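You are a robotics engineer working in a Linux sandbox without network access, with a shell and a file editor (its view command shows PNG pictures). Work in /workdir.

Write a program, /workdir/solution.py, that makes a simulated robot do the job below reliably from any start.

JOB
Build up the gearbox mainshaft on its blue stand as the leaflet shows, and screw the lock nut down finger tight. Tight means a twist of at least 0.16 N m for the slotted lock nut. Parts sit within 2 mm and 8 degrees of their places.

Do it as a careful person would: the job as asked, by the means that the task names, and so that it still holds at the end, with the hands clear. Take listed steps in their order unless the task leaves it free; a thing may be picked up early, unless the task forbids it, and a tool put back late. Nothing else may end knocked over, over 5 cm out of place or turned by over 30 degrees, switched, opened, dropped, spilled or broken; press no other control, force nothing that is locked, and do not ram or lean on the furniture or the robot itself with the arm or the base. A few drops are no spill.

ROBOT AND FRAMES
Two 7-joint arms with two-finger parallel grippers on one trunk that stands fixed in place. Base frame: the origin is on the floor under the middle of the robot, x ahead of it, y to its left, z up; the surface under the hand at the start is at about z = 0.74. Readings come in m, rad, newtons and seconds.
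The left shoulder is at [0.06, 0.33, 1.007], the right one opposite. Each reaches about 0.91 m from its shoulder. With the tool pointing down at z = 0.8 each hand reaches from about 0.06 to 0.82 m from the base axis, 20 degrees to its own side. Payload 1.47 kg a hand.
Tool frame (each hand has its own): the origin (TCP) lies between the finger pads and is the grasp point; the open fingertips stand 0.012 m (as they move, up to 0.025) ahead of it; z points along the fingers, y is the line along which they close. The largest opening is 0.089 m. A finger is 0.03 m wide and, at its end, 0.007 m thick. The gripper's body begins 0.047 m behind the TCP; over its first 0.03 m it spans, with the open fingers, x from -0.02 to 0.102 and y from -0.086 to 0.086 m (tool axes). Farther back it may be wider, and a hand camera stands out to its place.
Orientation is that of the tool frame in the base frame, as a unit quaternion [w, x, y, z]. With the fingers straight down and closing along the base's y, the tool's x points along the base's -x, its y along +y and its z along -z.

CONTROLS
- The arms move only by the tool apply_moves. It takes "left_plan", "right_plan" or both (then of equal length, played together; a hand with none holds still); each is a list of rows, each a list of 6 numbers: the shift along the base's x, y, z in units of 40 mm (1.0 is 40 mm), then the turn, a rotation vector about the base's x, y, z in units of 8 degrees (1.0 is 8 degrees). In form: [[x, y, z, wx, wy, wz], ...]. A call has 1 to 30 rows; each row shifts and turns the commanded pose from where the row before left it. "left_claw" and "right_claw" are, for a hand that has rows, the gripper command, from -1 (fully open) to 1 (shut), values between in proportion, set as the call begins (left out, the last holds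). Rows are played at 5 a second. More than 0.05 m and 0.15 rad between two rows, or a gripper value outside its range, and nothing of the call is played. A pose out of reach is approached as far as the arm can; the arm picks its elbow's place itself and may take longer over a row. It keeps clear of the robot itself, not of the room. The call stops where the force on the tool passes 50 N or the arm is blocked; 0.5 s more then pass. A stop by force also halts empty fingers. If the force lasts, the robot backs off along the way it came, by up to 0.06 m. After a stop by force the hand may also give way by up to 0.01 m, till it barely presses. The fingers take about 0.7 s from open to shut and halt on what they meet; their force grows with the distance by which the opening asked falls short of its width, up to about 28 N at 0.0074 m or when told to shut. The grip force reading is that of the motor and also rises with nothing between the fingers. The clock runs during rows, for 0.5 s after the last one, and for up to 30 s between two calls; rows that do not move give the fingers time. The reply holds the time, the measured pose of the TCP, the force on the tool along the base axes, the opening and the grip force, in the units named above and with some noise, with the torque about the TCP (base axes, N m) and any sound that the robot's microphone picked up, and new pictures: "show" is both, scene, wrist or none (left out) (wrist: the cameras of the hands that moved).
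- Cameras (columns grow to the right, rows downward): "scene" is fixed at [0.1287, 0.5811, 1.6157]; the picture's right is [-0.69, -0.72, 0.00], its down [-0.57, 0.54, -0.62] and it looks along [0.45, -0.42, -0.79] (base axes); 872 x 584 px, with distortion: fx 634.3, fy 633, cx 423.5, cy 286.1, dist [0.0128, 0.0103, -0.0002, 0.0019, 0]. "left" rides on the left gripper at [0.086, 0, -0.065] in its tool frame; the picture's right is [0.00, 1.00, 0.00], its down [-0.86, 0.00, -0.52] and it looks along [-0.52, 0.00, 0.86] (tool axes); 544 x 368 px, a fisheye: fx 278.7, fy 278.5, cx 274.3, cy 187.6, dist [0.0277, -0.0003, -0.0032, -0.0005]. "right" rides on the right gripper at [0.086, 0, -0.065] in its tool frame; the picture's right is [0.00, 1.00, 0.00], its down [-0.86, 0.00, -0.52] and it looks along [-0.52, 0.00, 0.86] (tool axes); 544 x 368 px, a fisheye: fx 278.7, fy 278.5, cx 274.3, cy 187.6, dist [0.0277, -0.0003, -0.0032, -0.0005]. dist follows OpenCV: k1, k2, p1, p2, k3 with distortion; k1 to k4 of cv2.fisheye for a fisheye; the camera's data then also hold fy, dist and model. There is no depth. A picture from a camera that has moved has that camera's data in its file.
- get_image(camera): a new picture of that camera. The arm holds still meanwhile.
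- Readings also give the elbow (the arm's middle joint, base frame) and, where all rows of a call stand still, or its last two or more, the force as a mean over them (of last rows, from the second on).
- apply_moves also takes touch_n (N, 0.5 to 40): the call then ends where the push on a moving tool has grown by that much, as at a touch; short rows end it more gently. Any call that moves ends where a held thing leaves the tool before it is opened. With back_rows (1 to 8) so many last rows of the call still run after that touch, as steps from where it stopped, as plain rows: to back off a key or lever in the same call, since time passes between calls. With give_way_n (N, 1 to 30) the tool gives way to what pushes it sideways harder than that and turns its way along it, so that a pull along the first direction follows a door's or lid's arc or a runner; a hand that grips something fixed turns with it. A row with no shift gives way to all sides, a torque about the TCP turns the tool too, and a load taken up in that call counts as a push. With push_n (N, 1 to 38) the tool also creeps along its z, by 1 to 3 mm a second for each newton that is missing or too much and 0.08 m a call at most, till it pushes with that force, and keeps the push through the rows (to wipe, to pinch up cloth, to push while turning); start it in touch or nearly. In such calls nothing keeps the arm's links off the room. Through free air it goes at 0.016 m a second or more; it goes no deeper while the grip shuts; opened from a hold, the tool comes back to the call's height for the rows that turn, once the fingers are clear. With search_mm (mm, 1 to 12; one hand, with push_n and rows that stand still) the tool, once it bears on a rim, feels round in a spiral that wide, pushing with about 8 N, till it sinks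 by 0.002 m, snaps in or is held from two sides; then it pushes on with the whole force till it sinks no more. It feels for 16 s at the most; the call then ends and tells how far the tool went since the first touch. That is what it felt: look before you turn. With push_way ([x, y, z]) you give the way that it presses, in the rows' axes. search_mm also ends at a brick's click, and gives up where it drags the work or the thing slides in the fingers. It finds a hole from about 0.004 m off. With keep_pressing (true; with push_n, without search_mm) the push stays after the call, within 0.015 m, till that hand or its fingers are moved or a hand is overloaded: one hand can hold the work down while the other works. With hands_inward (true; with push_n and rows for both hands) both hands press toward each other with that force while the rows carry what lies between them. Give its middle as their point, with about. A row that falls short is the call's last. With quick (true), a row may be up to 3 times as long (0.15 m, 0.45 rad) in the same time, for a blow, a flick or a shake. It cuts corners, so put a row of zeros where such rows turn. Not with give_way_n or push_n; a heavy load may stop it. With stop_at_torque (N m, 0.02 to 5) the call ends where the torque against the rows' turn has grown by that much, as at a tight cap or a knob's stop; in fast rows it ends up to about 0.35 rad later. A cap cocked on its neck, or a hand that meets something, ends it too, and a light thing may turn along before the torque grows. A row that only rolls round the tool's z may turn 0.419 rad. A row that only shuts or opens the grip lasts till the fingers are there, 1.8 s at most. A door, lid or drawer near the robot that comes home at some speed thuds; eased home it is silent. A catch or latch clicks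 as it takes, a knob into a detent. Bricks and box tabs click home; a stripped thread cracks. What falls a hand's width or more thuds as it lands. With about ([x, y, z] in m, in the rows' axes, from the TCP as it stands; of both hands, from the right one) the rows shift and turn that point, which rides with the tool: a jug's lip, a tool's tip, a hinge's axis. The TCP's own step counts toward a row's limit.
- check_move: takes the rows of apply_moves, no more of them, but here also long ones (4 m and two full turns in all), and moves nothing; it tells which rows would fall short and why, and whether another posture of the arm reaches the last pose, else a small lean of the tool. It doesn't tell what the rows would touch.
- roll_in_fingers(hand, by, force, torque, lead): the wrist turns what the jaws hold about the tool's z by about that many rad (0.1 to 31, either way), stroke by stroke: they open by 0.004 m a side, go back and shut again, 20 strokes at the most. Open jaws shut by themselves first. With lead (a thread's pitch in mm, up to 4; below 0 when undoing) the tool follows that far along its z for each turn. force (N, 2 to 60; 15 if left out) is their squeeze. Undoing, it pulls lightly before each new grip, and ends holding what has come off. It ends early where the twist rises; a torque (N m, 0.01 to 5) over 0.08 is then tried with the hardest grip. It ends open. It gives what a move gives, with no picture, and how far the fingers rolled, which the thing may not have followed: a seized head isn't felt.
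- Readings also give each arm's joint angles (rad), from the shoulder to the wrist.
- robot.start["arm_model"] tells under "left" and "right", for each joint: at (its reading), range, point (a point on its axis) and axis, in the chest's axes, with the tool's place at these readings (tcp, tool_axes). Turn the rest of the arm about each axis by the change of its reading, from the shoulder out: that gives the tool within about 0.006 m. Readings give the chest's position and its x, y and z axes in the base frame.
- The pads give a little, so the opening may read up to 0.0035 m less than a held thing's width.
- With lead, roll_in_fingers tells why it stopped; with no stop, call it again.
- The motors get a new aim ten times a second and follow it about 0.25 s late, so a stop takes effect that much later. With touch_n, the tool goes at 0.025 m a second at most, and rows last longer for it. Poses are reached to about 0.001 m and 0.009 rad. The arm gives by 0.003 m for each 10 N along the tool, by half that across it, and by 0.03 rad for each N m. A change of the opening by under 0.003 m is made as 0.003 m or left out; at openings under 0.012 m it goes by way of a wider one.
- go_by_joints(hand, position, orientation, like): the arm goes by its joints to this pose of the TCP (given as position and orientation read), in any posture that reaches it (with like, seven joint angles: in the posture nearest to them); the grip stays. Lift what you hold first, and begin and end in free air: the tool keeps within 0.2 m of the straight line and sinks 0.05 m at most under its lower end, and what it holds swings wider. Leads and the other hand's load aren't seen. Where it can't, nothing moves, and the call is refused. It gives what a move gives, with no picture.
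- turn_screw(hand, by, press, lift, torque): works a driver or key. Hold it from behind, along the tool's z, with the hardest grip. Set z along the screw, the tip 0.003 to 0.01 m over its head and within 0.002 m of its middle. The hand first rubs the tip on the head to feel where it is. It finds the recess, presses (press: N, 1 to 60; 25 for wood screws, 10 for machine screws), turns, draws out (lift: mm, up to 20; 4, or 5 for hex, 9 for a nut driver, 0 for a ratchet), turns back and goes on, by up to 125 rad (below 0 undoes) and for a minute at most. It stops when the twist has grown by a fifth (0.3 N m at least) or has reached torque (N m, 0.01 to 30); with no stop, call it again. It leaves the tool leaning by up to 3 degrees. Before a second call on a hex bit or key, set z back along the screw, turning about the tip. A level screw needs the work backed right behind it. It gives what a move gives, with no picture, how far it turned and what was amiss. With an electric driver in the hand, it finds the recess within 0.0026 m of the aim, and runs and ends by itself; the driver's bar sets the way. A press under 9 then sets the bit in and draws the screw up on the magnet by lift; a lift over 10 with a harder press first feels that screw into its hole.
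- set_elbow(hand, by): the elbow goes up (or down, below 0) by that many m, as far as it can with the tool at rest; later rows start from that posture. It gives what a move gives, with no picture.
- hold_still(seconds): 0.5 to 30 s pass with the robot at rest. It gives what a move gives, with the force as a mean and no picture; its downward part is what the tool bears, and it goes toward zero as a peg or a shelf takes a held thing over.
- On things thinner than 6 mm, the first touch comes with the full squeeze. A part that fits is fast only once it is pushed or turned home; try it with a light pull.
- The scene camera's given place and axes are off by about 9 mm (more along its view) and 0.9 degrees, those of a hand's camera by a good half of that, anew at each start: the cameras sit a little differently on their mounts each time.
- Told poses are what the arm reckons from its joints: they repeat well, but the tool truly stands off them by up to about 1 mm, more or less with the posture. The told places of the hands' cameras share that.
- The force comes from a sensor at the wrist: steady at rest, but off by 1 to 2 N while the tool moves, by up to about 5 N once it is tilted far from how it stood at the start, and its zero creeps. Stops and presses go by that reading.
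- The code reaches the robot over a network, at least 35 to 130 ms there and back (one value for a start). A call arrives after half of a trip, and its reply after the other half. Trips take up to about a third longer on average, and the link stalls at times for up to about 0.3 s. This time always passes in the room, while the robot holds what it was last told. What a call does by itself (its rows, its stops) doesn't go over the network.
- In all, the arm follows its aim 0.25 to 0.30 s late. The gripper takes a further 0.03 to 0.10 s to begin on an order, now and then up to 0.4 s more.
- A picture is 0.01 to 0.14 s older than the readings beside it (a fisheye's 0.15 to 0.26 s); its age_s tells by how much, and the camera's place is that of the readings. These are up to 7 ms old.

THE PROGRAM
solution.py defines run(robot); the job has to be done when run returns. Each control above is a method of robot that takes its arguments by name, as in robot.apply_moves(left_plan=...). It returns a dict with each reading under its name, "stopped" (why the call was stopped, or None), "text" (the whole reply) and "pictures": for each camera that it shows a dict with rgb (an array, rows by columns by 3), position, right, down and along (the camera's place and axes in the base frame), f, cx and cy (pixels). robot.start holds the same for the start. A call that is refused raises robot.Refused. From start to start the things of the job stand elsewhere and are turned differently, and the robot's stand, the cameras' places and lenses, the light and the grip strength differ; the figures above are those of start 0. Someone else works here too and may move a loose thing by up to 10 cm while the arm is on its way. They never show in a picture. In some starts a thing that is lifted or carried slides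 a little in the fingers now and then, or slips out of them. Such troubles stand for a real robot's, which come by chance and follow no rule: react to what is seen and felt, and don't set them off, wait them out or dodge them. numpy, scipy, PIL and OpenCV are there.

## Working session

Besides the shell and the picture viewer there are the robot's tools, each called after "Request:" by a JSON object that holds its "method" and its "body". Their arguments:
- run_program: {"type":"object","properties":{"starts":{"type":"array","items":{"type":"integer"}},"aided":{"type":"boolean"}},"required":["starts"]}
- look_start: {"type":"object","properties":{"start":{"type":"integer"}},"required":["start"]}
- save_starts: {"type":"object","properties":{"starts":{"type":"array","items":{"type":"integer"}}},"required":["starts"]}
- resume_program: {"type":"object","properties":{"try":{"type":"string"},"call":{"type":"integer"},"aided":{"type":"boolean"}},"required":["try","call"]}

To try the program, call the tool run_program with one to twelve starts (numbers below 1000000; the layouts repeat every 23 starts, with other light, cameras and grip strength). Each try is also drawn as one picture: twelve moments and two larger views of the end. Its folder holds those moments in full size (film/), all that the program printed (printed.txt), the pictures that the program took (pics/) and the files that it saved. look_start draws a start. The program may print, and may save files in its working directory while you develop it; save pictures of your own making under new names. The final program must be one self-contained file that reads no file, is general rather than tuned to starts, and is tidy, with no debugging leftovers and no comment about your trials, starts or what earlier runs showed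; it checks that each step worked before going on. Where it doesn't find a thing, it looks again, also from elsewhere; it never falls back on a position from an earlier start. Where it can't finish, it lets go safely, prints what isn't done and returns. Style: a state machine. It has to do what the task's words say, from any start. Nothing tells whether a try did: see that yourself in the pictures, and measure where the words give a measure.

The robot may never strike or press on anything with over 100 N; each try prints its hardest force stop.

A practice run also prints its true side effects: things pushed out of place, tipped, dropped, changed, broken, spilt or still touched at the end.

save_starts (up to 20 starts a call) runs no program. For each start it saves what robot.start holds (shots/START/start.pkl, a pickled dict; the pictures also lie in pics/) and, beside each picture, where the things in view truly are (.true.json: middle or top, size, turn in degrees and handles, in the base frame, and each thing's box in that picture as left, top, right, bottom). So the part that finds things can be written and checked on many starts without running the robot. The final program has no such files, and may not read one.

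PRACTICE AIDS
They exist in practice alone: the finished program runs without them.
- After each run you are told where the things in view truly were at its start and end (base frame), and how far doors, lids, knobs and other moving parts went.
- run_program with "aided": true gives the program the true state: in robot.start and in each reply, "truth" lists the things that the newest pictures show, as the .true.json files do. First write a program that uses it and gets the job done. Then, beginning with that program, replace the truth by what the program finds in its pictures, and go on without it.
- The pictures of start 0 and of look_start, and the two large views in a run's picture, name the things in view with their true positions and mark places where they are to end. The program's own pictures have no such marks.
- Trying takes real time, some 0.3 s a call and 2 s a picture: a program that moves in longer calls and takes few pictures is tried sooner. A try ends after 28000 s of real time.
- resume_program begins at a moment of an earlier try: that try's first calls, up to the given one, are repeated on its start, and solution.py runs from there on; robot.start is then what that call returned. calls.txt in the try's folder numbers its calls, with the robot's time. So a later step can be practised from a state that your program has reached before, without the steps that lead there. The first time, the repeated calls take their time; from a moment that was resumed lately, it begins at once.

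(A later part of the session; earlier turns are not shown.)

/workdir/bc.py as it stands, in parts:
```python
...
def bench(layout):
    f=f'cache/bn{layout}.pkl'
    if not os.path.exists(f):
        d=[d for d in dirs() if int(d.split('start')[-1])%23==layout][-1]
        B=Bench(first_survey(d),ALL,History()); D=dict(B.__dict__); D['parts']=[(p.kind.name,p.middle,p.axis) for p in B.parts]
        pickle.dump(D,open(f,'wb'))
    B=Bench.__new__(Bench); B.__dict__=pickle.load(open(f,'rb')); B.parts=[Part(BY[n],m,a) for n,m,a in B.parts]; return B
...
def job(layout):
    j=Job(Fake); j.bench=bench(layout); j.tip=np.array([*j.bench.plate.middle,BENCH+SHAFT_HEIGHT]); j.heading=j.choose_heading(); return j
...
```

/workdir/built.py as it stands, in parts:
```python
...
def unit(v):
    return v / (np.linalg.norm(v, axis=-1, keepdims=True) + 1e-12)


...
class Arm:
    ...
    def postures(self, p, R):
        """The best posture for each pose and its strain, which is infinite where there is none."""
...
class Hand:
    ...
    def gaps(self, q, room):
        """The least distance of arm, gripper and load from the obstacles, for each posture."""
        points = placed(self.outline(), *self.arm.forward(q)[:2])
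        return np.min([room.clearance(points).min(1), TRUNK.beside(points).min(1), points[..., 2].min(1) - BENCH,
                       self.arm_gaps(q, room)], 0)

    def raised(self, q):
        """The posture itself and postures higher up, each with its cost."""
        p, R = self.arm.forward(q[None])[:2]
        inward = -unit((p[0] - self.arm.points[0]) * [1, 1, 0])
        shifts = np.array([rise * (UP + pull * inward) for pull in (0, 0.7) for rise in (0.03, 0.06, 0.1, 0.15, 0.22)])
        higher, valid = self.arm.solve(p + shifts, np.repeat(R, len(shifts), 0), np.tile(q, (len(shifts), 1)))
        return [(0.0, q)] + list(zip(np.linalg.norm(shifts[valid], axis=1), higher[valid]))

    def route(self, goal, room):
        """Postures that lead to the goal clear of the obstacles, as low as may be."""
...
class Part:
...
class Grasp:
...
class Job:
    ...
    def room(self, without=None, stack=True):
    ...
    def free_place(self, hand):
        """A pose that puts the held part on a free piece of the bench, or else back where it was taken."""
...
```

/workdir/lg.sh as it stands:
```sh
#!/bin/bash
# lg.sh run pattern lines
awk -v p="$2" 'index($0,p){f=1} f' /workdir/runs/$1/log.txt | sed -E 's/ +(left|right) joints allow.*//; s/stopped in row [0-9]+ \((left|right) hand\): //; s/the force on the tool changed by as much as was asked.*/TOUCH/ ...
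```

Request:
{"method": "run_program", "body": {"starts": [115,116,117,118,119,120,228], "aided": true}}

```text
start 115: the program ran to its end; ended at 937 s after 529 calls; force stops 0; side effects: none; picture: runs/032_start115/film.png
truly, at the start (base frame, m): bronze thrust washer middle [0.569, -0.072, 0.759], turned -88.0 degrees; large needle bearing middle [0.499, -0.073, 0.761], turned 48.0 degrees; large gear middle [0.42, 0.412, 0.753], turned 16.0 degrees; brass synchro ring middle [0.649, 0.021, 0.761], turned -88.0 degrees; splined hub middle [0.68, 0.441, 0.756], turned 151.0 degrees; grooved sleeve middle [0.558, 0.226, 0.75], turned 153.0 degrees; brass synchro ring middle [0.652, -0.069, 0.761], turned -88.0 degrees; small needle bearing middle [0.474, 0.151, 0.752], turned 167.0 degrees; medium gear middle [0.822, 0.471, 0.752], turned 168.0 degrees; black spacer middle [0.565, 0.118, 0.747], turned 68.0 degrees; small gear middle [0.354, 0.231, 0.749], turned 14.0 degrees; ball bearing middle [0.734, 0.143, 0.746], turned -108.0 degrees; steel washer middle [0.434, -0.078, 0.759], turned -88.0 degrees; slotted lock nut middle [0.712, 0.26, 0.746], turned 101.0 degrees
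truly, at the end (base frame, m): bronze thrust washer middle [0.604, 0.13, 0.75], turned -73.0 degrees; large needle bearing middle [0.499, -0.073, 0.761], turned 48.0 degrees; large gear middle [0.42, 0.412, 0.753], turned 16.0 degrees; brass synchro ring middle [0.649, 0.021, 0.761], turned -88.0 degrees; splined hub middle [0.68, 0.441, 0.756], turned 151.0 degrees; grooved sleeve middle [0.558, 0.226, 0.75], turned 153.0 degrees; brass synchro ring middle [0.652, -0.069, 0.761], turned -88.0 degrees; small needle bearing middle [0.474, 0.151, 0.752], turned 167.0 degrees; medium gear middle [0.822, 0.471, 0.752], turned 168.0 degrees; black spacer middle [0.565, 0.118, 0.747], turned 68.0 degrees; ball bearing middle [0.734, 0.143, 0.746], turned -108.0 degrees; steel washer middle [0.434, -0.078, 0.759], turned -88.0 degrees; slotted lock nut middle [0.712, 0.26, 0.746], turned 101.0 degrees; parts board middle [0.635, 0.377, 0.751], turned -90.0 degrees
bronze thrust washer: injected
bronze thrust washer: it is not where it was seen
bronze thrust washer: it is not where it was seen
bronze thrust washer: it is not where it was seen
bronze thrust washer: it is not where it was seen
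bronze thrust washer: it is not on the shaft
bronze thrust washer: it is not where it was seen
bronze thrust washer: it is not where it was seen
bronze thrust washer: it is not where it was seen
bronze thrust washer: it is not where it was seen
bronze thrust washer: it is not where it was seen
Not done: bronze thrust washer, large needle bearing, large gear, brass synchro ring, splined hub, grooved sleeve, brass synchro ring, small needle bearing, medium gear, black spacer, small gear, ball bearing, steel washer, slotted lock nut

start 116: the program ran to its end; ended at 5895 s after 1427 calls; force stops 4, the hardest at 64 N; side effects: none; picture: runs/032_start116/film.png
truly, at the start (base frame, m): bronze thrust washer middle [0.609, -0.153, 0.759], turned -99.0 degrees; large needle bearing middle [0.582, 0.005, 0.757], turned 49.0 degrees; large gear middle [0.56, 0.412, 0.761], turned -24.0 degrees; brass synchro ring middle [0.706, -0.078, 0.761], turned -99.0 degrees; splined hub middle [0.526, 0.162, 0.748], turned -155.0 degrees; grooved sleeve middle [0.466, 0.313, 0.758], turned 26.0 degrees; brass synchro ring middle [0.691, -0.167, 0.761], turned -99.0 degrees; small needle bearing middle [0.752, 0.109, 0.752], turned -143.0 degrees; medium gear middle [0.588, 0.282, 0.76], turned 49.0 degrees; black spacer middle [0.711, 0.048, 0.747], turned -92.0 degrees; small gear middle [0.859, 0.371, 0.749], turned -23.0 degrees; ball bearing middle [0.545, 0.074, 0.746], turned -122.0 degrees; steel washer middle [0.476, -0.131, 0.759], turned -99.0 degrees; slotted lock nut middle [0.624, 0.193, 0.751], turned 17.0 degrees
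truly, at the end (base frame, m): large gear middle [0.64, 0.127, 0.8], turned -102.0 degrees; grooved sleeve middle [0.64, 0.127, 0.821], turned -170.0 degrees; brass synchro ring middle [0.64, 0.127, 0.832], turned -130.0 degrees; medium gear middle [0.64, 0.127, 0.841], turned 61.0 degrees; black spacer middle [0.64, 0.127, 0.86], turned 111.0 degrees; small gear middle [0.64, 0.127, 0.877], turned -62.0 degrees; ball bearing middle [0.64, 0.127, 0.892], turned -165.0 degrees; steel washer middle [0.64, 0.127, 0.899], turned -30.0 degrees; slotted lock nut middle [0.64, 0.128, 0.907], turned -54.0 degrees; parts board middle [0.611, 0.345, 0.751], turned -84.0 degrees
bronze thrust washer: injected
bronze thrust washer: -0.5 mm from its seat
large needle bearing: -0.6 mm from its seat
large gear: -0.1 mm from its seat
brass synchro ring: -0.5 mm from its seat
splined hub: -0.1 mm from its seat
grooved sleeve: injected
grooved sleeve: it is not where it was seen
grooved sleeve: -0.4 mm from its seat
brass synchro ring: injected
brass synchro ring: -0.3 mm from its seat
small needle bearing: -0.2 mm from its seat
medium gear: -0.0 mm from its seat
black spacer: +0.3 mm from its seat
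small gear: +0.2 mm from its seat
ball bearing: +0.1 mm from its seat
steel washer: +0.3 mm from its seat
slotted lock nut: a move was stopped: stopped in row 2 (left hand): the force on the tool passed its limit at 54 N (the readings are from after the stop); the commanded pose is now the measured one
slotted lock nut: +0.0 mm from its seat
slotted lock nut: +0.0 mm from its seat
slotted lock nut: +0.0 mm from its seat
slotted lock nut: +0.1 mm from its seat
slotted lock nut: +0.0 mm from its seat
slotted lock nut: -0.0 mm from its seat
slotted lock nut: +0.1 mm from its seat
slotted lock nut: +0.1 mm from its seat
slotted lock nut: -0.0 mm from its seat
Not done: slotted lock nut

start 117: the program ran to its end; ended at 1715 s after 1163 calls; force stops 0; side effects: none; picture: runs/032_start117/film.png
truly, at the start (base frame, m): bronze thrust washer middle [0.617, -0.1, 0.759], turned -100.0 degrees; large needle bearing middle [0.738, 0.16, 0.753], turned -77.0 degrees; large gear middle [0.671, 0.454, 0.761], turned 103.0 degrees; brass synchro ring middle [0.714, -0.026, 0.761], turned -100.0 degrees; splined hub middle [0.526, 0.179, 0.748], turned -88.0 degrees; grooved sleeve middle [0.472, 0.344, 0.756], turned 165.0 degrees; brass synchro ring middle [0.698, -0.115, 0.761], turned -100.0 degrees; small needle bearing middle [0.658, 0.019, 0.76], turned 146.0 degrees; medium gear middle [0.367, 0.38, 0.752], turned 93.0 degrees; black spacer middle [0.616, -0.164, 0.752], turned -1.0 degrees; small gear middle [0.771, 0.469, 0.757], turned -38.0 degrees; ball bearing middle [0.436, 0.143, 0.746], turned -37.0 degrees; steel washer middle [0.484, -0.076, 0.759], turned -100.0 degrees; slotted lock nut middle [0.63, 0.245, 0.746], turned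 18.0 degrees
truly, at the end (base frame, m): large gear middle [0.639, 0.177, 0.8], turned 91.0 degrees; grooved sleeve middle [0.64, 0.177, 0.821], turned -150.0 degrees; brass synchro ring middle [0.64, 0.177, 0.832], turned 105.0 degrees; medium gear middle [0.64, 0.177, 0.841], turned 112.0 degrees; black spacer middle [0.652, 0.226, 0.761], turned -5.0 degrees; small gear middle [0.771, 0.469, 0.757], turned -38.0 degrees; ball bearing middle [0.437, 0.143, 0.746], turned -37.0 degrees; steel washer middle [0.484, -0.076, 0.759], turned -100.0 degrees; slotted lock nut middle [0.63, 0.245, 0.746], turned 18.0 degrees; parts board middle [0.635, 0.377, 0.751], turned -90.0 degrees
bronze thrust washer: -0.3 mm from its seat
large needle bearing: injected
large needle bearing: -0.7 mm from its seat
large gear: -0.4 mm from its seat
brass synchro ring: -0.8 mm from its seat
splined hub: -0.2 mm from its seat
grooved sleeve: -0.7 mm from its seat
brass synchro ring: injected
brass synchro ring: -0.8 mm from its seat
small needle bearing: -0.4 mm from its seat
medium gear: -0.3 mm from its seat
black spacer: injected
black spacer: it is not where it was seen
black spacer: the fingers did not close on it
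black spacer: neither hand can reach it
black spacer: it is not where it was seen
black spacer: it is not on the shaft
black spacer: it is not where it was seen
black spacer: neither hand can reach it
black spacer: it is not where it was seen
black spacer: it is not where it was seen
black spacer: neither hand can reach it
Not done: black spacer, small gear, ball bearing, steel washer, slotted lock nut

start 118: the program ran to its end; ended at 1589 s after 1037 calls; force stops 0; side effects: none; picture: runs/032_start118/film.png
truly, at the start (base frame, m): bronze thrust washer middle [0.66, -0.068, 0.759], turned -90.0 degrees; large needle bearing middle [0.416, 0.133, 0.753], turned 128.0 degrees; large gear middle [0.768, 0.474, 0.759], turned 97.0 degrees; brass synchro ring middle [0.743, 0.022, 0.761], turned -90.0 degrees; splined hub middle [0.491, 0.194, 0.748], turned 95.0 degrees; grooved sleeve middle [0.735, 0.204, 0.75], turned 113.0 degrees; brass synchro ring middle [0.743, -0.068, 0.761], turned -90.0 degrees; small needle bearing middle [0.552, 0.198, 0.752], turned 170.0 degrees; medium gear middle [0.587, 0.548, 0.752], turned 172.0 degrees; black spacer middle [0.702, -0.161, 0.747], turned -108.0 degrees; small gear middle [0.472, 0.268, 0.756], turned 150.0 degrees; ball bearing middle [0.585, -0.104, 0.754], turned -2.0 degrees; steel washer middle [0.525, -0.068, 0.759], turned -90.0 degrees; slotted lock nut middle [0.615, 0.348, 0.754], turned -170.0 degrees; yellow hose middle [0.558, -0.343, 0.743]
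truly, at the end (base frame, m): large gear middle [0.641, 0.177, 0.8], turned 131.0 degrees; splined hub middle [0.64, 0.177, 0.821], turned 58.0 degrees; grooved sleeve middle [0.64, 0.177, 0.821], turned 109.0 degrees; brass synchro ring middle [0.639, 0.177, 0.832], turned 145.0 degrees; small needle bearing middle [0.64, 0.177, 0.841], turned 140.0 degrees; medium gear middle [0.438, 0.156, 0.769], turned 16.0 degrees; black spacer middle [0.702, -0.161, 0.747], turned -108.0 degrees; small gear middle [0.472, 0.268, 0.756], turned 150.0 degrees; ball bearing middle [0.585, -0.104, 0.754], turned -2.0 degrees; steel washer middle [0.525, -0.068, 0.759], turned -90.0 degrees; slotted lock nut middle [0.615, 0.347, 0.754], turned -170.0 degrees; parts board middle [0.611, 0.374, 0.751], turned -89.0 degrees
bronze thrust washer: -0.0 mm from its seat
large needle bearing: -0.3 mm from its seat
large gear: injected
large gear: it is not where it was seen
large gear: it is not where it was seen
large gear: -0.1 mm from its seat
brass synchro ring: -0.3 mm from its seat
splined hub: +0.1 mm from its seat
grooved sleeve: -0.5 mm from its seat
brass synchro ring: -0.6 mm from its seat
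small needle bearing: -0.3 mm from its seat
medium gear: injected
medium gear: neither hand can reach it
medium gear: it is not where it was seen
medium gear: it is not where it was seen
medium gear: neither hand can reach it
medium gear: it is not on the shaft
medium gear: it is not where it was seen
medium gear: neither hand can reach it
medium gear: it is not where it was seen
medium gear: it is not where it was seen
medium gear: it is not where it was seen
Not done: medium gear, black spacer, small gear, ball bearing, steel washer, slotted lock nut

start 119: the program ran to its end; ended at 2057 s after 1277 calls; force stops 0; side effects: none; picture: runs/032_start119/film.png
truly, at the start (base frame, m): bronze thrust washer middle [0.53, -0.125, 0.759], turned -93.0 degrees; large needle bearing middle [0.452, 0.141, 0.753], turned -167.0 degrees; large gear middle [0.545, 0.167, 0.753], turned 94.0 degrees; brass synchro ring middle [0.617, -0.039, 0.761], turned -93.0 degrees; splined hub middle [0.471, 0.376, 0.753], turned -88.0 degrees; grooved sleeve middle [0.766, 0.121, 0.75], turned 125.0 degrees; brass synchro ring middle [0.613, -0.129, 0.761], turned -93.0 degrees; small needle bearing middle [0.374, 0.017, 0.76], turned 35.0 degrees; medium gear middle [0.656, 0.464, 0.752], turned 25.0 degrees; black spacer middle [0.434, -0.039, 0.755], turned 26.0 degrees; small gear middle [0.526, 0.457, 0.749], turned 134.0 degrees; ball bearing middle [0.627, -0.263, 0.746], turned -11.0 degrees; steel washer middle [0.395, -0.118, 0.759], turned -93.0 degrees; slotted lock nut middle [0.764, 0.462, 0.746], turned -18.0 degrees
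truly, at the end (base frame, m): large gear middle [0.64, 0.127, 0.8], turned 46.0 degrees; grooved sleeve middle [0.64, 0.127, 0.821], turned 111.0 degrees; brass synchro ring middle [0.64, 0.127, 0.832], turned -110.0 degrees; medium gear middle [0.64, 0.127, 0.841], turned -31.0 degrees; black spacer middle [0.64, 0.127, 0.86], turned 81.0 degrees; small gear middle [0.64, 0.127, 0.877], turned 118.0 degrees; ball bearing middle [0.64, 0.127, 0.892], turned 6.0 degrees; steel washer middle [0.64, 0.127, 0.899], turned -45.0 degrees; slotted lock nut middle [0.64, 0.127, 0.907], turned -71.0 degrees
bronze thrust washer: injected
bronze thrust washer: -0.2 mm from its seat
large needle bearing: -0.3 mm from its seat
large gear: injected
large gear: the large gear slipped out of the fingers
large gear: -0.2 mm from its seat
brass synchro ring: -0.6 mm from its seat
splined hub: -0.0 mm from its seat
grooved sleeve: injected
grooved sleeve: -0.5 mm from its seat
brass synchro ring: -0.7 mm from its seat
small needle bearing: -0.3 mm from its seat
medium gear: injected
medium gear: -0.0 mm from its seat
black spacer: the black spacer slipped out of the fingers
black spacer: -0.0 mm from its seat
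small gear: +0.3 mm from its seat
ball bearing: +0.3 mm from its seat
steel washer: +0.0 mm from its seat
slotted lock nut: +9.7 mm from its seat
slotted lock nut: +0.8 mm from its seat
The mainshaft is built up and the lock nut is tight.

start 120: the program ran to its end; ended at 998 s after 666 calls; force stops 0; side effects: ms ring a is still touched; picture: runs/032_start120/film.png
truly, at the start (base frame, m): bronze thrust washer middle [0.66, -0.168, 0.759], turned -90.0 degrees; large needle bearing middle [0.397, 0.101, 0.753], turned -140.0 degrees; large gear middle [0.742, 0.253, 0.761], turned 96.0 degrees; brass synchro ring middle [0.743, -0.078, 0.761], turned -90.0 degrees; splined hub middle [0.494, 0.062, 0.748], turned -11.0 degrees; grooved sleeve middle [0.746, 0.158, 0.755], turned 45.0 degrees; brass synchro ring middle [0.743, -0.168, 0.761], turned -90.0 degrees; small needle bearing middle [0.727, 0.032, 0.752], turned 159.0 degrees; medium gear middle [0.61, 0.437, 0.752], turned 169.0 degrees; black spacer middle [0.614, 0.004, 0.747], turned -116.0 degrees; small gear middle [0.412, 0.217, 0.749], turned -125.0 degrees; ball bearing middle [0.749, -0.272, 0.746], turned -47.0 degrees; steel washer middle [0.525, -0.168, 0.759], turned -90.0 degrees; slotted lock nut middle [0.653, 0.246, 0.754], turned 33.0 degrees
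truly, at the end (base frame, m): large gear middle [0.64, 0.077, 0.8], turned 77.0 degrees; brass synchro ring middle [0.362, 0.4, 1.08], turned 78.0 degrees; splined hub middle [0.64, 0.077, 0.821], turned 62.0 degrees; grooved sleeve middle [0.64, 0.077, 0.821], turned 33.0 degrees; small needle bearing middle [0.727, 0.031, 0.752], turned 159.0 degrees; medium gear middle [0.61, 0.437, 0.752], turned 169.0 degrees; black spacer middle [0.614, 0.004, 0.747], turned -116.0 degrees; small gear middle [0.412, 0.217, 0.749], turned -125.0 degrees; ball bearing middle [0.749, -0.272, 0.746], turned -47.0 degrees; steel washer middle [0.525, -0.168, 0.759], turned -90.0 degrees; slotted lock nut middle [0.653, 0.246, 0.754], turned 33.0 degrees
bronze thrust washer: it is not where it was seen
bronze thrust washer: -0.4 mm from its seat
large needle bearing: injected
large needle bearing: -0.7 mm from its seat
large gear: -0.3 mm from its seat
brass synchro ring: injected
brass synchro ring: it is not where it was seen
brass synchro ring: -0.7 mm from its seat
splined hub: injected
splined hub: -0.4 mm from its seat
grooved sleeve: -1.0 mm from its seat
brass synchro ring: there is no free way for the arm
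brass synchro ring: there is no free way for the arm
brass synchro ring: there is no free way for the arm
brass synchro ring: there is no free way for the arm
brass synchro ring: there is no free way for the arm
brass synchro ring: there is no free way for the arm
brass synchro ring: there is no free way for the arm
brass synchro ring: there is no free way for the arm
brass synchro ring: there is no free way for the arm
brass synchro ring: there is no free way for the arm
brass synchro ring: there is no free way for the arm
While leaving: there is no free way for the arm
Not done: brass synchro ring, small needle bearing, medium gear, black spacer, small gear, ball bearing, steel washer, slotted lock nut

start 228: the program ran to its end; ended at 1238 s after 804 calls; force stops 0; side effects: none; picture: runs/032_start228/film.png
truly, at the start (base frame, m): bronze thrust washer middle [0.664, -0.208, 0.759], turned -94.0 degrees; large needle bearing middle [0.437, 0.055, 0.753], turned -126.0 degrees; large gear middle [0.599, 0.273, 0.761], turned -125.0 degrees; brass synchro ring middle [0.752, -0.124, 0.761], turned -94.0 degrees; splined hub middle [0.521, 0.382, 0.756], turned 18.0 degrees; grooved sleeve middle [0.705, 0.06, 0.756], turned 169.0 degrees; brass synchro ring middle [0.747, -0.213, 0.761], turned -94.0 degrees; small needle bearing middle [0.443, -0.056, 0.752], turned -4.0 degrees; medium gear middle [0.538, 0.122, 0.752], turned 124.0 degrees; black spacer middle [0.573, -0.148, 0.755], turned 146.0 degrees; small gear middle [0.496, 0.285, 0.757], turned -3.0 degrees; ball bearing middle [0.584, 0.002, 0.746], turned -49.0 degrees; steel washer middle [0.529, -0.2, 0.759], turned -94.0 degrees; slotted lock nut middle [0.679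, 0.376, 0.746], turned 114.0 degrees
truly, at the end (base frame, m): large gear middle [0.64, 0.077, 0.8], turned -156.0 degrees; grooved sleeve middle [0.64, 0.077, 0.821], turned 130.0 degrees; brass synchro ring middle [0.64, 0.077, 0.832], turned -140.0 degrees; medium gear middle [0.64, 0.077, 0.841], turned 142.0 degrees; black spacer middle [0.64, 0.077, 0.86], turned 133.0 degrees; small gear middle [0.64, 0.077, 0.877], turned 2.0 degrees; ball bearing middle [0.64, 0.077, 0.892], turned -171.0 degrees; steel washer middle [0.64, 0.077, 0.899], turned -69.0 degrees; slotted lock nut middle [0.64, 0.077, 0.907], turned 112.0 degrees; parts board middle [0.503, 0.292, 0.751], turned -104.0 degrees
bronze thrust washer: -0.2 mm from its seat
large needle bearing: -0.1 mm from its seat
large gear: it is not where it was seen
large gear: -0.2 mm from its seat
brass synchro ring: -0.3 mm from its seat
splined hub: -0.2 mm from its seat
grooved sleeve: -0.6 mm from its seat
brass synchro ring: it is not where it was seen
brass synchro ring: -0.3 mm from its seat
small needle bearing: -0.3 mm from its seat
medium gear: +0.2 mm from its seat
black spacer: -0.1 mm from its seat
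small gear: +0.5 mm from its seat
ball bearing: +0.3 mm from its seat
steel washer: -0.2 mm from its seat
slotted lock nut: +9.9 mm from its seat
slotted lock nut: +1.0 mm from its seat
The mainshaft is built up and the lock nut is tight.
```

```bash
cd /workdir; grep -nE '^(==|!!|\*\*)|measure|grasp|truly' runs/032_start120/log.txt | awk '/step 6 /{f=1} f' | cut -c1-170 | head -14; n=$(grep -n 'no free way' runs/032_start120/log.txt | head -1 | cut -d: -f1); sed -n "$((n-8)),$((n+3))p" runs/032_start120/log.txt | cut -c1-200; grep -E 'found' runs/032_start120/log.txt | tail -10 | cut -c1-100; grep '  tip' runs/032_start120/log.txt | cut -c1-80
```

```text
841:== locate step 6 brass synchro ring attempts 0 t=958 cpu=179 real=1219
850:   measure brass synchro ring at [0.7198 0.071  0.743 ] tilt 0.0 score 0.44 | err [-0.2  0.   0. ] true tilt 180 yaw 40.0
851:== pick step 6 brass synchro ring attempts 0 t=968 cpu=180 real=1229
852:   grasp left lean 0 open 0.068 cost 7.77 p [0.7198 0.071  0.7629] y [-0.63 -0.78 -0.  ]
857:   measure brass synchro ring at [0.7199 0.0709 0.743 ] tilt 0.0 score 0.41 | err [-0.1 -0.1  0. ] true tilt 180 yaw 40.0
858:   grasp left lean 0 open 0.068 cost 7.93 p [0.7199 0.0709 0.7629] y [-0.62 -0.79 -0.  ]
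866:== set_aside step 6 brass synchro ring attempts 0 t=983 cpu=180 real=1243
867:!! set_aside: there is no free way for the arm
868:== recover step 6 brass synchro ring attempts 1 t=983 cpu=181 real=1244
869:== set_aside step 6 brass synchro ring attempts 1 t=983 cpu=181 real=1244
870:!! set_aside: there is no free way for the arm
871:== recover step 6 brass synchro ring attempts 2 t=983 cpu=181 real=1244
872:== set_aside step 6 brass synchro ring attempts 2 t=983 cpu=181 real=1244
873:!! set_aside: there is no free way for the arm
  #654 t=973.9 l apply_ {'left_claw': -0.5315315315315317, 'd': [0.0, 0.0, 0.0, 0.0, 0.0, 0.0], 'n': 1} -> p=[0.7201 0.071  0.8177] w=0.0676 F=[0.3 0.3 0.2] T=[-0.05  0.05  0.01] 
  #655 t=974.8 l go_by_ {} -> p=[0.7201 0.0709 0.8177] w=0.0676 F=[0.2 0.4 0.2] T=[-0.06  0.03  0.  ] 
  #656 t=975.9 l apply_ {'d': [-0.2, -0.0, -24.8, 0.1, -0.1, 0.1], 'n': 2} -> p=[0.7196 0.071  0.7923] w=0.0676 F=[0.7 0.2 0.5] T=[-0.05  0.1   0.01] 
  #657 t=978.0 l apply_ {'touch_n': 5, 'd': [0.3, -0.1, -31.4, 0.1, -0.1, 0.1], 'n': 7} -> p=[0.7204 0.0707 0.7687] w=0.0676 F=[0.9 0.6 1. ] T=[-0.1   0.07  0.01] stopped in row 7 (left hand): the for
  #658 t=979.0 l apply_ {'touch_n': 5, 'd': [-0.5, 0.2, -7.8, -0.1, 0.4, 0.1], 'n': 2} -> p=[0.7201 0.0708 0.7627] w=0.0676 F=[ 4.2 -0.8  2.1] T=[-0.13  0.07  0.14] 
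  #659 t=980.8 l apply_ {'left_claw': 1.0, 'd': [0.0, 0.0, 0.0, 0.0, 0.0, 0.0], 'n': 1} -> p=[0.7193 0.0712 0.7627] w=0.0508 F=[-0.3  1.3  3.9] T=[-0.11  0.05  0.01] 
  #660 t=982.8 l apply_ {'d': [-0.0, -0.0, 55.0, 0.0, 0.0, 0.0], 'n': 7} -> p=[0.719  0.0708 0.8164] w=0.0508 F=[0.3 0.2 0.2] T=[-0.02  0.03  0.01] 
== set_aside step 6 brass synchro ring attempts 0 t=983 cpu=180 real=1243
!! set_aside: there is no free way for the arm
== recover step 6 brass synchro ring attempts 1 t=983 cpu=181 real=1244
== set_aside step 6 brass synchro ring attempts 1 t=983 cpu=181 real=1244
!! set_aside: there is no free way for the arm
   found splined hub [0.6753 0.1292 0.7573] 24 0.3 
   found grooved sleeve [0.745  0.1575 0.7552] 8 0.24 
   found brass synchro ring [0.7196 0.0709 0.7435] 2 0.11 
   found small needle bearing [0.7266 0.0317 0.7512] 2 0.51 
   found medium gear [0.6089 0.4359 0.7516] 2 0.61 
   found black spacer [0.6132 0.0041 0.7469] 2 0.34 
   found small gear [0.4117 0.2165 0.749 ] 3 0.61 
   found ball bearing [ 0.7476 -0.2718  0.7454] 1 0.25 
   found steel washer [ 0.5243 -0.1683  0.7584] 2 0.29 
   found slotted lock nut [0.6518 0.2461 0.7529] 3 0.33 
   tip [0.6389 0.0772 0.9165] heading -100.0 feel 0.00024920200102951373 []
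```

```bash
cd /workdir; ./lg.sh 032_start116 '** inject invert' 64 210 | grep -v 'go_by_'
```

```text
** inject invert slotted lock nut
== turn_over step 13 slotted lock nut attempts 0 t=1503 cpu=224 real=1863
  #1018 t=1513.1 [0.0, -0.1, -25.1, -0.0, -0.2, 0.2], 'n': 2} -> p=[0.422  0.1469 0.7807] w=0.0320 F=[-0.1 -2.3  1.3] T=[0.18 0.1  0.21] the force on the tool passed its limit at 54 N (the readings are from aft
!! turn_over: a move was stopped: the force on the tool passed its limit at 54 N (the readings are from after the stop); the commanded pose is now the measured one
== recover step 13 slotted lock nut attempts 1 t=1513 cpu=224 real=1876
  #1019 t=1514.9 [0.0, 0.0, 69.3], 'n': 5} -> p=[0.4218 0.1474 0.8504] w=0.0320 F=[ 0.2 -0.8 -0.6] T=[0.07 0.04 0.04]  stops so far=1, the hardest at 54 N
== set_aside step 13 slotted lock nut attempts 1 t=1515 cpu=224 real=1878
  #1021 t=1517.0 [-0.4, -0.0, -24.5, 0.2, 0.1, 0.1], 'n': 2} -> p=[0.4213 0.148  0.7798] w=0.0320 F=[-0.3  0.1 -1.7] T=[-0.04 -0.04  0.03]  stops so far=1, the hardest at 54 N
  #1022 t=1517.8 [0.4, -0.4, -0.2, -0.2, -0.3, -0.3], 'n': 1} -> p=[0.4216 0.147  0.7802] w=0.0320 F=[-0.5 -0.8  0. ] T=[0.11 0.   0.1 ]  stops so far=1, the hardest at 54 N
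  #1023 t=1518.6 {'touch_n': 4, 'd': [0.2, 0.4, -24.6, -0.3, -0.3, -0.0], 'n': 7} -> p=[0.4218 0.1462 0.7806] w=0.0320 F=[-3.2 -0.2  9.7] T=[0.85 1.03 0.16] TOUCH
  #1024 t=1519.7 {'touch_n': 4, 'd': [0.0, 1.2, -25.0, -0.1, 0.0, 0.0], 'n': 7} -> p=[0.4227 0.1478 0.7786] w=0.0320 F=[-0.2  0.7 -0.9] T=[-0.03  0.03 -0.03] the force on the tool passed its limit at 64 N (the 
  #1025 t=1521.1 {'touch_n': 4, 'd': [-0.9, -0.4, -23.0, -1.0, -1.0, 0.0], 'n': 6} -> p=[0.422  0.147  0.7767] w=0.0320 F=[-0.9  1.8 -0.6] T=[-0.04  0.   -0.05] the force on the tool passed its limit at 60 N (t
  #1026 t=1522.1 {'touch_n': 4, 'd': [-0.2, 0.4, -21.1, -1.7, -1.8, 0.1], 'n': 6} -> p=[0.4233 0.146  0.7758] w=0.0320 F=[-0.7  0.5 -1.4] T=[-0.03 -0.04  0.04] the force on the tool passed its limit at 50 N (th
  #1027 t=1523.1 {'left_claw': -0.08108108108108114, 'd': [0.0, 0.0, 0.0], 'n': 1} -> p=[0.4237 0.1462 0.7763] w=0.0481 F=[ 0.3 -0.5 -0.3] T=[0.01 0.03 0.  ]  stops so far=4, the hardest at 64 N
  #1028 t=1524.1 [0.0, 0.0, 55.0], 'n': 2} -> p=[0.4232 0.1457 0.8311] w=0.0481 F=[ 0.4 -0.4 -0.2] T=[ 0.01  0.04 -0.02]  stops so far=4, the hardest at 64 N
== locate step 13 slotted lock nut attempts 2 t=1524 cpu=224 real=1888
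  #1029 t=1525.3 {'left_claw': -1.0, 'd': [0.0, 0.0, 0.0], 'n': 1} -> p=[0.4236 0.1457 0.831 ] w=0.0887 F=[-0.1 -0.4 -0.3] T=[ 0.   -0.02  0.03]  stops so far=4, the hardest at 64 N
  #1031 t=1529.1 l hold_s {'seconds': 0.5} -> p=[0.4339 0.2301 0.8306] w=0.0887 F=[ 0.2 -1.  -0.6] T=[0.12 0.02 0.03]  stops so far=4, the hardest at 64 N
  #1032 image left (pic 163)
  #1034 t=1532.0 l hold_s {'seconds': 0.5} -> p=[0.3302 0.1319 0.8303] w=0.0887 F=[ 0.1 -0.5 -0.3] T=[ 0.04  0.03 -0.01]  stops so far=4, the hardest at 64 N
  #1035 image left (pic 164)
   measure slotted lock nut at [0.4384 0.1263 0.757 ] tilt 101.5 score 0.20 | err [ 1.4 -0.7  1. ] true tilt 90 yaw -134.0
== pick step 13 slotted lock nut attempts 2 t=1532 cpu=225 real=1895
   grasp left lean 50 open 0.048 cost 0.43 p [0.4542 0.1115 0.7722] y [-0.68 -0.73  0.  ]
  #1036 t=1533.8 {'left_claw': -0.08108108108108114, 'd': [0.0, 0.0, 0.0], 'n': 1} -> p=[0.3302 0.1319 0.8303] w=0.0484 F=[ 0.1 -0.7 -0.2] T=[0.08 0.03 0.  ]  stops so far=4, the hardest at 64 N
  #1038 t=1537.1 l hold_s {'seconds': 0.5} -> p=[0.454  0.1115 0.8276] w=0.0484 F=[-0.2 -0.9 -0.6] T=[ 0.15  0.02 -0.07]  stops so far=4, the hardest at 64 N
  #1039 image left (pic 165)
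   measure slotted lock nut at [0.4376 0.1281 0.756 ] tilt 90.0 score 0.18 | err [0.6 1.1 0. ] true tilt 90 yaw -134.0
   grasp left lean 68 open 0.048 cost 0.82 p [0.4537 0.1157 0.7738] y [-0.71 -0.68  0.17]
  #1040 t=1538.5 {'left_claw': -0.08108108108108114, 'd': [0.0, 0.0, 0.0], 'n': 1} -> p=[0.454  0.1114 0.8276] w=0.0484 F=[ 0.  -1.1 -0.5] T=[ 0.16  0.05 -0.07]  stops so far=4, the hardest at 64 N
  #1042 t=1540.8 [-3.0, -3.1, -24.9, 0.1, -0.1, -0.1], 'n': 2} -> p=[0.4574 0.1194 0.8028] w=0.0484 F=[ 0.5 -0.4 -0.4] T=[ 0.07  0.11 -0.02]  stops so far=4, the hardest at 64 N
  #1043 t=1542.6 {'touch_n': 5, 'd': [-3.7, -3.7, -29.0, 0.1, -0.2, -0.1], 'n': 6} -> p=[0.4538 0.1157 0.7743] w=0.0484 F=[ 0.  -1.  -0.5] T=[ 0.15  0.04 -0.07]  stops so far=4, the hardest at 64 N
  #1044 t=1544.2 {'left_claw': 1.0, 'd': [0.0, 0.0, 0.0], 'n': 1} -> p=[0.4539 0.1158 0.7744] w=0.0317 F=[ 0.1 -0.9 -0.3] T=[ 0.15  0.03 -0.07]  stops so far=4, the hardest at 64 N
  #1045 t=1546.2 [6.9, 6.6, 54.2], 'n': 7} -> p=[0.4609 0.1218 0.8279] w=0.0317 F=[-0.1 -0.4 -0.7] T=[ 0.04  0.01 -0.03]  stops so far=4, the hardest at 64 N
== thread step 13 slotted lock nut attempts 2 t=1546 cpu=225 real=1908
  #1050 t=1553.9 [0.0, 0.0, -23.1], 'n': 3} -> p=[0.643  0.1483 0.9547] w=0.0317 F=[ 0.  -0.9 -0.1] T=[ 0.1   0.01 -0.02]  stops so far=4, the hardest at 64 N
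   before  [-0.0117  0.      0.0249] [ 0.928   0.     -0.3726]
  #1051 t=1555.0 l hold_s {'seconds': 0.5} -> p=[0.6428 0.1484 0.9546] w=0.0317 F=[-0.1 -0.8 -0.5] T=[ 0.05  0.02 -0.01]  stops so far=4, the hardest at 64 N
  #1052 image left (pic 166)
   in hand slotted lock nut at [0.6392 0.1312 0.9344] tilt 0.1 score 0.23 | err [ 0.2  2.2 -0.6] true tilt 177 yaw 172.0 held [-0.0122  0.0006  0.0238] [ 0.9281 -0.0002 -0.3724]
  #1053 t=1556.0 [0.7, -2.0, -0.0, -0.1, -0.1, -0.1], 'n': 1} -> p=[0.6431 0.1466 0.9543] w=0.0317 F=[ 0.3 -0.9 -0.3] T=[ 0.08  0.03 -0.07]  stops so far=4, the hardest at 64 N
  #1054 t=1558.4 {'touch_n': 5, 'd': [0.0, 0.0, -20.6], 'n': 5} -> p=[0.6441 0.1462 0.9345] w=0.0317 F=[-0.8  1.3 -0.8] T=[0.04 0.02 0.  ]  stops so far=4, the hardest at 64 N
   foot over seat 7.8 True
  #1055 t=1559.4 {'left_claw': -0.07432432432432434, 'd': [0.0, 0.0, 0.0], 'n': 1} -> p=[0.6438 0.1455 0.9339] w=0.0475 F=[ 0.1 -0.7  0.1] T=[ 0.06  0.02 -0.04]  stops so far=4, the hardest at 64 N
== check step 13 slotted lock nut attempts 2 t=1559 cpu=226 real=1925
  #1056 t=1560.5 [0.0, 0.0, 21.8], 'n': 2} -> p=[0.6441 0.1459 0.9566] w=0.0475 F=[ 0.  -0.7  0.3] T=[ 0.07  0.01 -0.03]  stops so far=4, the hardest at 64 N
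  #1057 t=1561.5 [-1.4, -1.1, 0.3, 3.9, -0.6, 0.1], 'n': 1} -> p=[0.6425 0.1442 0.9565] w=0.0475 F=[ 0.1 -0.9 -0.4] T=[ 0.01  0.03 -0.05]  stops so far=4, the hardest at 64 N
  #1058 t=1562.5 [0.1, 0.4, 0.3, 0.1, -0.1, 0.0], 'n': 1} -> p=[0.6427 0.1451 0.9568] w=0.0475 F=[-0.1 -0.6 -0.3] T=[ 0.    0.02 -0.01]  stops so far=4, the hardest at 64 N
  #1059 t=1563.5 {'left_claw': 0.5382882882882882, 'd': [0.0, 0.0, 0.0], 'n': 1} -> p=[0.6428 0.1452 0.9567] w=0.0203 F=[ 0.  -0.6 -0.3] T=[ 0.    0.03 -0.03]  stops so far=4, the hardest at 64 N
```

```bash
cd /workdir; ./lg.sh 032_start116 '#1059 ' 40 330 | grep -v 'go_by_' | sed -E 's/ +stops so far.*//' | cut -c1-300; grep -c roll_i runs/032_start116/log.txt; grep -B12 -A1 'inject invert' runs/032_start116/log.txt | grep -E 'grasp|measure' | cut -c1-150; grep -A14 'inject invert' runs/032_start116/log.txt | grep go_by | cut -c1-100
```

```text
  #1059 t=1563.5 {'left_claw': 0.5382882882882882, 'd': [0.0, 0.0, 0.0], 'n': 1} -> p=[0.6428 0.1452 0.9567] w=0.0203 F=[ 0.  -0.6 -0.3] T=[ 0.    0.03 -0.03]
  #1060 t=1565.5 {'touch_n': 8, 'd': [-0.1, -0.4, -29.8, 0.2, -0.2, 0.0], 'n': 6} -> p=[0.6427 0.144  0.9366] w=0.0203 F=[-0.2 -1.2  0.8] T=[ 0.13  0.02 -0.03] TOUCH
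  #1061 t=1566.7 {'touch_n': 8, 'd': [-0.0, 0.8, -9.7, 0.1, 0.7, 0.2], 'n': 2} -> p=[0.6427 0.1444 0.9365] w=0.0203 F=[ 0.2 -0.6  0.7] T=[ 0.03  0.04 -0.05] TOUCH
== tighten step 13 slotted lock nut attempts 3 t=1567 cpu=226 real=1943
  #1062 t=1567.7 [0.0, 0.0, 39.5], 'n': 2} -> p=[0.6427 0.1446 0.9755] w=0.0203 F=[ 0.2 -0.9 -0.1] T=[ 0.04  0.03 -0.05]
  #1063 t=1568.9 {'left_claw': -0.03603603603603589, 'd': [0.0, 0.0, 0.0], 'n': 1} -> p=[0.6427 0.1446 0.9755] w=0.0455 F=[ 0.2 -0.8 -0.4] T=[ 0.01  0.04 -0.05]
  #1067 t=1574.5 [0.2, 0.2, -47.5, -0.2, 0.0, 0.0], 'n': 4} -> p=[0.64   0.129  0.9289] w=0.0455 F=[ 0.  -0.9  0.3] T=[ 0.13  0.03 -0.01]
  #1068 t=1637.7 l roll_i {'by': 31, 'force': 15, 'torque': 0.25, 'lead': 1.5} -> p=[0.6395 0.1284 0.9289] w=0.0481 F=[-0.1 -0.3 -0.7] T=[0.04 0.   0.  ]
  #1069 t=1638.5 {'left_claw': -0.03603603603603589, 'd': [0.0, 0.0, 0.0], 'n': 1} -> p=[0.6395 0.1284 0.9288] w=0.0481 F=[ 0.1 -0.9 -0.3] T=[0.13 0.02 0.  ]
  #1070 t=1639.3 [0.4, 0.8, 0.2, 0.5, -0.6, -0.0], 'n': 1} -> p=[0.6397 0.1293 0.9288] w=0.0481 F=[ 0.1 -0.8 -0.5] T=[ 0.12  0.03 -0.01]
  #1071 t=1700.6 l roll_i {'by': 31, 'force': 15, 'torque': 0.25, 'lead': 1.5} -> p=[0.6396 0.1283 0.9288] w=0.0481 F=[ 0.3 -0.5 -0.4] T=[ 0.06  0.06 -0.01]
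  #1072 t=1702.0 {'left_claw': -0.03603603603603589, 'd': [0.0, 0.0, 0.0], 'n': 1} -> p=[0.6396 0.1283 0.9288] w=0.0448 F=[ 0.3 -0.6 -0.6] T=[ 0.07  0.06 -0.01]
  #1073 t=1702.9 [0.3, 0.9, 0.2, 0.7, 0.3, 0.0], 'n': 1} -> p=[0.6403 0.1296 0.9287] w=0.0448 F=[ 0.  -0.7 -0.7] T=[ 0.1   0.02 -0.01]
  #1074 t=1766.2 l roll_i {'by': 31, 'force': 15, 'torque': 0.25, 'lead': 1.5} -> p=[0.6399 0.1285 0.9281] w=0.0472 F=[ 0.3 -1.  -0.2] T=[ 0.14  0.06 -0.01]
  #1075 t=1767.0 {'left_claw': -0.03603603603603589, 'd': [0.0, 0.0, 0.0], 'n': 1} -> p=[0.6399 0.1285 0.9281] w=0.0472 F=[ 0.3 -0.8  0. ] T=[ 0.11  0.07 -0.01]
  #1076 t=1767.8 [0.0, 0.7, 0.9, -0.1, 0.5, 0.0], 'n': 1} -> p=[0.64   0.1286 0.928 ] w=0.0472 F=[-0.2 -0.8 -0.3] T=[ 0.11 -0.01 -0.01]
  #1077 t=1768.6 [-0.1, 0.4, 0.7, 0.3, 0.1, -0.1], 'n': 1} -> p=[0.6405 0.1284 0.929 ] w=0.0472 F=[-0.1 -1.  -0.1] T=[ 0.14  0.01 -0.02]
  #1078 t=1769.5 [-0.4, 0.5, 0.0, 0.1, -0.2, -0.1], 'n': 1} -> p=[0.6397 0.1296 0.929 ] w=0.0472 F=[ 0.2 -0.9 -0.1] T=[ 0.12  0.04 -0.01]
  #1079 t=1831.1 l roll_i {'by': 31, 'force': 15, 'torque': 0.25, 'lead': 1.5} -> p=[0.6393 0.1285 0.9287] w=0.0472 F=[-0.2 -0.7 -0.2] T=[ 0.09 -0.02 -0.01]
  #1080 t=1832.0 {'left_claw': -0.03603603603603589, 'd': [0.0, 0.0, 0.0], 'n': 1} -> p=[0.6393 0.1285 0.9287] w=0.0472 F=[-0.3 -0.9 -0.2] T=[ 0.12 -0.03 -0.02]
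  #1081 t=1833.0 [0.6, 0.7, 0.3, 0.4, 0.1, -0.0], 'n': 1} -> p=[0.6397 0.1296 0.9287] w=0.0472 F=[-0.4 -0.7  0.1] T=[ 0.1  -0.04 -0.02]
  #1082 t=1894.2 l roll_i {'by': 31, 'force': 15, 'torque': 0.25, 'lead': 1.5} -> p=[0.6406 0.128  0.9284] w=0.0472 F=[-0.2 -1.  -0.2] T=[ 0.14 -0.01 -0.01]
  #1083 t=1895.0 {'left_claw': -0.03603603603603589, 'd': [0.0, 0.0, 0.0], 'n': 1} -> p=[0.6406 0.128  0.9283] w=0.0472 F=[-0.3 -0.9  0.1] T=[ 0.12 -0.01 -0.01]
  #1084 t=1895.8 [-0.7, 1.2, 0.7, 0.1, -0.0, 0.0], 'n': 1} -> p=[0.6398 0.1297 0.928 ] w=0.0472 F=[-0.3 -0.8 -0.1] T=[ 0.1  -0.02 -0.02]
  #1085 t=1896.6 [0.1, -0.4, 0.7, 0.1, -0.0, -0.0], 'n': 1} -> p=[0.6396 0.1294 0.9295] w=0.0472 F=[-0.1 -0.9  0.2] T=[ 0.13  0.02 -0.01]
  #1086 t=1958.2 l roll_i {'by': 31, 'force': 15, 'torque': 0.25, 'lead': 1.5} -> p=[0.6395 0.1283 0.9288] w=0.0472 F=[ 0.  -0.9  0. ] T=[ 0.12  0.03 -0.01]
  #1087 t=1959.0 {'left_claw': -0.03603603603603589, 'd': [0.0, 0.0, 0.0], 'n': 1} -> p=[0.6395 0.1283 0.9288] w=0.0472 F=[ 0.  -0.8  0.1] T=[ 0.11  0.03 -0.01]
  #1088 t=1959.9 [0.4, 0.9, 0.2, 0.4, 0.1, -0.0], 'n': 1} -> p=[0.6398 0.1293 0.9286] w=0.0472 F=[-0.1 -0.9  0. ] T=[ 0.13  0.02 -0.01]
  #1089 t=2021.7 l roll_i {'by': 31, 'force': 15, 'torque': 0.25, 'lead': 1.5} -> p=[0.6388 0.1285 0.9277] w=0.0472 F=[ 0.1 -0.3 -0.1] T=[ 0.03  0.05 -0.01]
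  #1090 t=2022.5 {'left_claw': -0.03603603603603589, 'd': [0.0, 0.0, 0.0], 'n': 1} -> p=[0.6388 0.1286 0.9277] w=0.0472 F=[ 0.3 -0.5  0. ] T=[ 0.06  0.08 -0.01]
  #1091 t=2023.4 [1.1, 0.6, 1.3, 0.0, 0.3, -0.0], 'n': 1} -> p=[0.6404 0.129  0.9286] w=0.0472 F=[ 0.1 -0.7  0. ] T=[ 0.1   0.04 -0.02]
  #1092 t=2087.1 l roll_i {'by': 31, 'force': 15, 'torque': 0.25, 'lead': 1.5} -> p=[0.6407 0.1281 0.9279] w=0.0472 F=[-0.1 -0.9 -0.2] T=[ 0.1   0.02 -0.02]
  #1093 t=2087.9 {'left_claw': -0.03603603603603589, 'd': [0.0, 0.0, 0.0], 'n': 1} -> p=[0.6407 0.1282 0.9279] w=0.0472 F=[ 0.1 -0.8  0.1] T=[ 0.09  0.05 -0.02]
  #1094 t=2089.0 [0.0, 0.0, 46.8], 'n': 2} -> p=[0.6407 0.1281 0.9747] w=0.0472 F=[-0.3 -0.8 -0.5] T=[ 0.11  0.   -0.02]
== check step 13 slotted lock nut attempts 3 t=2089 cpu=227 real=3286
64
   measure slotted lock nut at [0.6242 0.1944 0.7505] tilt 21.0 score 0.37 | err [ 0.2  1.4 -0.5] true tilt 21 yaw 17.0
   grasp left lean 35 open 0.048 cost 0.85 p [0.624  0.2073 0.7731] y [-0.99  0.1  -0.06]
  #1012 t=1504.6 l go_by_ {} -> p=[0.5785 0.2165 0.8887] w=0.0320 F=[-0.3 -0.8 -0.7] T=[0.05 0.   0.
  #1013 t=1506.2 l go_by_ {} -> p=[0.5741 0.1507 0.8983] w=0.0320 F=[ 0.1 -0.4 -1. ] T=[-0.04  0.   
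  #1014 t=1507.8 l go_by_ {} -> p=[0.5491 0.1206 0.8862] w=0.0320 F=[ 0.  -0.6 -0.5] T=[0.04 0.01 0.
  #1015 t=1509.3 l go_by_ {} -> p=[0.4997 0.1215 0.852 ] w=0.0320 F=[ 0.  -1.  -0.3] T=[0.09 0.03 0.
  #1016 t=1510.9 l go_by_ {} -> p=[0.4215 0.147  0.8043] w=0.0320 F=[-0.1 -0.7 -0.6] T=[0.05 0.03 0.
  #1017 t=1511.8 l go_by_ {} -> p=[0.4218 0.1475 0.8047] w=0.0320 F=[ 0.  -0.7 -0.5] T=[0.07 0.03 0.
  #1020 t=1516.0 l go_by_ {} -> p=[0.4222 0.1474 0.8041] w=0.0320 F=[-0.1 -0.8 -0.6] T=[0.06 0.   0.
```

```bash
cd /workdir; cat > t40.py <<'EOF'
from bc import *
j=job(5); h=j.left
for j.step in range(7):
    p=min((p for p in j.bench.parts if p.kind is j.kind),key=lambda p:np.linalg.norm(p.middle-j.tip)); j.bench.parts.remove(p)
for sg in (1,-1):
    y=unit(np.array([-.62,-.79,0]))*sg; R=np.array([np.cross(y,-UP),y,-UP]).T; P=np.array([.719,.0708,.8164])
    q,s=h.arm.postures(P,R); print('strain',s,q)
    if sg==1: h.q,h.p,h.R,h.width=q[0],P,R,.0508; h.held=Part(j.kind,np.array([0,0,.02]),-UP)
j.grasp=Grasp(h.p,h.R,0,None,0)
p,R=j.free_place(h); print(p,R[:,0]); room=j.room(); goal=h.arm.postures(p+.045*UP,R)[0][0]; print(goal,h.gaps(np.array([h.q,goal]),room))
for name,q0 in (('up',h.q),('down',goal)):
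    for c,q in h.raised(q0): print(name,round(c,2),h.gaps(np.linspace(q0,q,8),room).round(3))
ups,downs=h.raised(h.q),h.raised(goal)
print([round(h.gaps(np.linspace(u,downs[-1][1],30),room).min(),3) for _,u in ups])
try: print(h.route(goal,room))
except Trouble as t: print(t)
EOF
python3 t40.py
```

```text
strain [0.] [[ 0.375  1.077 -0.     0.82  -0.     1.245 -0.291]]
strain [0.254] [[ 0.65   1.179 -0.709  0.788  0.666  1.341  2.633]]
[0.44  0.077 0.763] [-0.5   -0.866  0.   ]
[ 0.587  0.212  0.     2.286  0.     0.644 -1.507] [0.017 0.045]
up 0.0 [0.017 0.017 0.017 0.017 0.017 0.017 0.017 0.017]
up 0.03 [0.017 0.017 0.017 0.017 0.017 0.017 0.017 0.017]
up 0.06 [0.017 0.017 0.017 0.018 0.018 0.02  0.026 0.032]
up 0.04 [0.017 0.015 0.014 0.012 0.01  0.007 0.006 0.002]
up 0.07 [ 0.017  0.014  0.011  0.008  0.002  0.006 -0.001 -0.003]
up 0.12 [ 0.017  0.013  0.009  0.009  0.001 -0.006 -0.011 -0.014]
up 0.18 [ 0.017  0.011  0.012  0.005 -0.01  -0.014  0.003  0.02 ]
up 0.27 [ 0.017  0.011  0.011 -0.008  0.012  0.041  0.06   0.06 ]
down 0.0 [0.045 0.045 0.045 0.045 0.045 0.045 0.045 0.045]
down 0.03 [0.045 0.049 0.054 0.058 0.06  0.06  0.06  0.06 ]
down 0.06 [0.045 0.053 0.06  0.06  0.06  0.06  0.06  0.06 ]
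down 0.1 [0.045 0.059 0.06  0.06  0.06  0.06  0.06  0.06 ]
down 0.15 [0.045 0.06  0.06  0.06  0.06  0.06  0.06  0.06 ]
down 0.22 [0.045 0.06  0.06  0.06  0.06  0.06  0.06  0.06 ]
down 0.04 [0.045 0.049 0.054 0.058 0.06  0.06  0.06  0.06 ]
down 0.07 [0.045 0.054 0.06  0.06  0.06  0.06  0.06  0.06 ]
down 0.12 [0.045 0.06  0.06  0.06  0.06  0.06  0.06  0.06 ]
down 0.18 [0.045 0.06  0.06  0.06  0.06  0.06  0.06  0.06 ]
down 0.27 [0.045 0.06  0.06  0.06  0.06  0.06  0.06  0.06 ]
[np.float64(-0.011), np.float64(-0.009), np.float64(0.002), np.float64(-0.011), np.float64(-0.012), np.float64(-0.014), np.float64(0.02), np.float64(0.06)]
there is no free way for the arm
```

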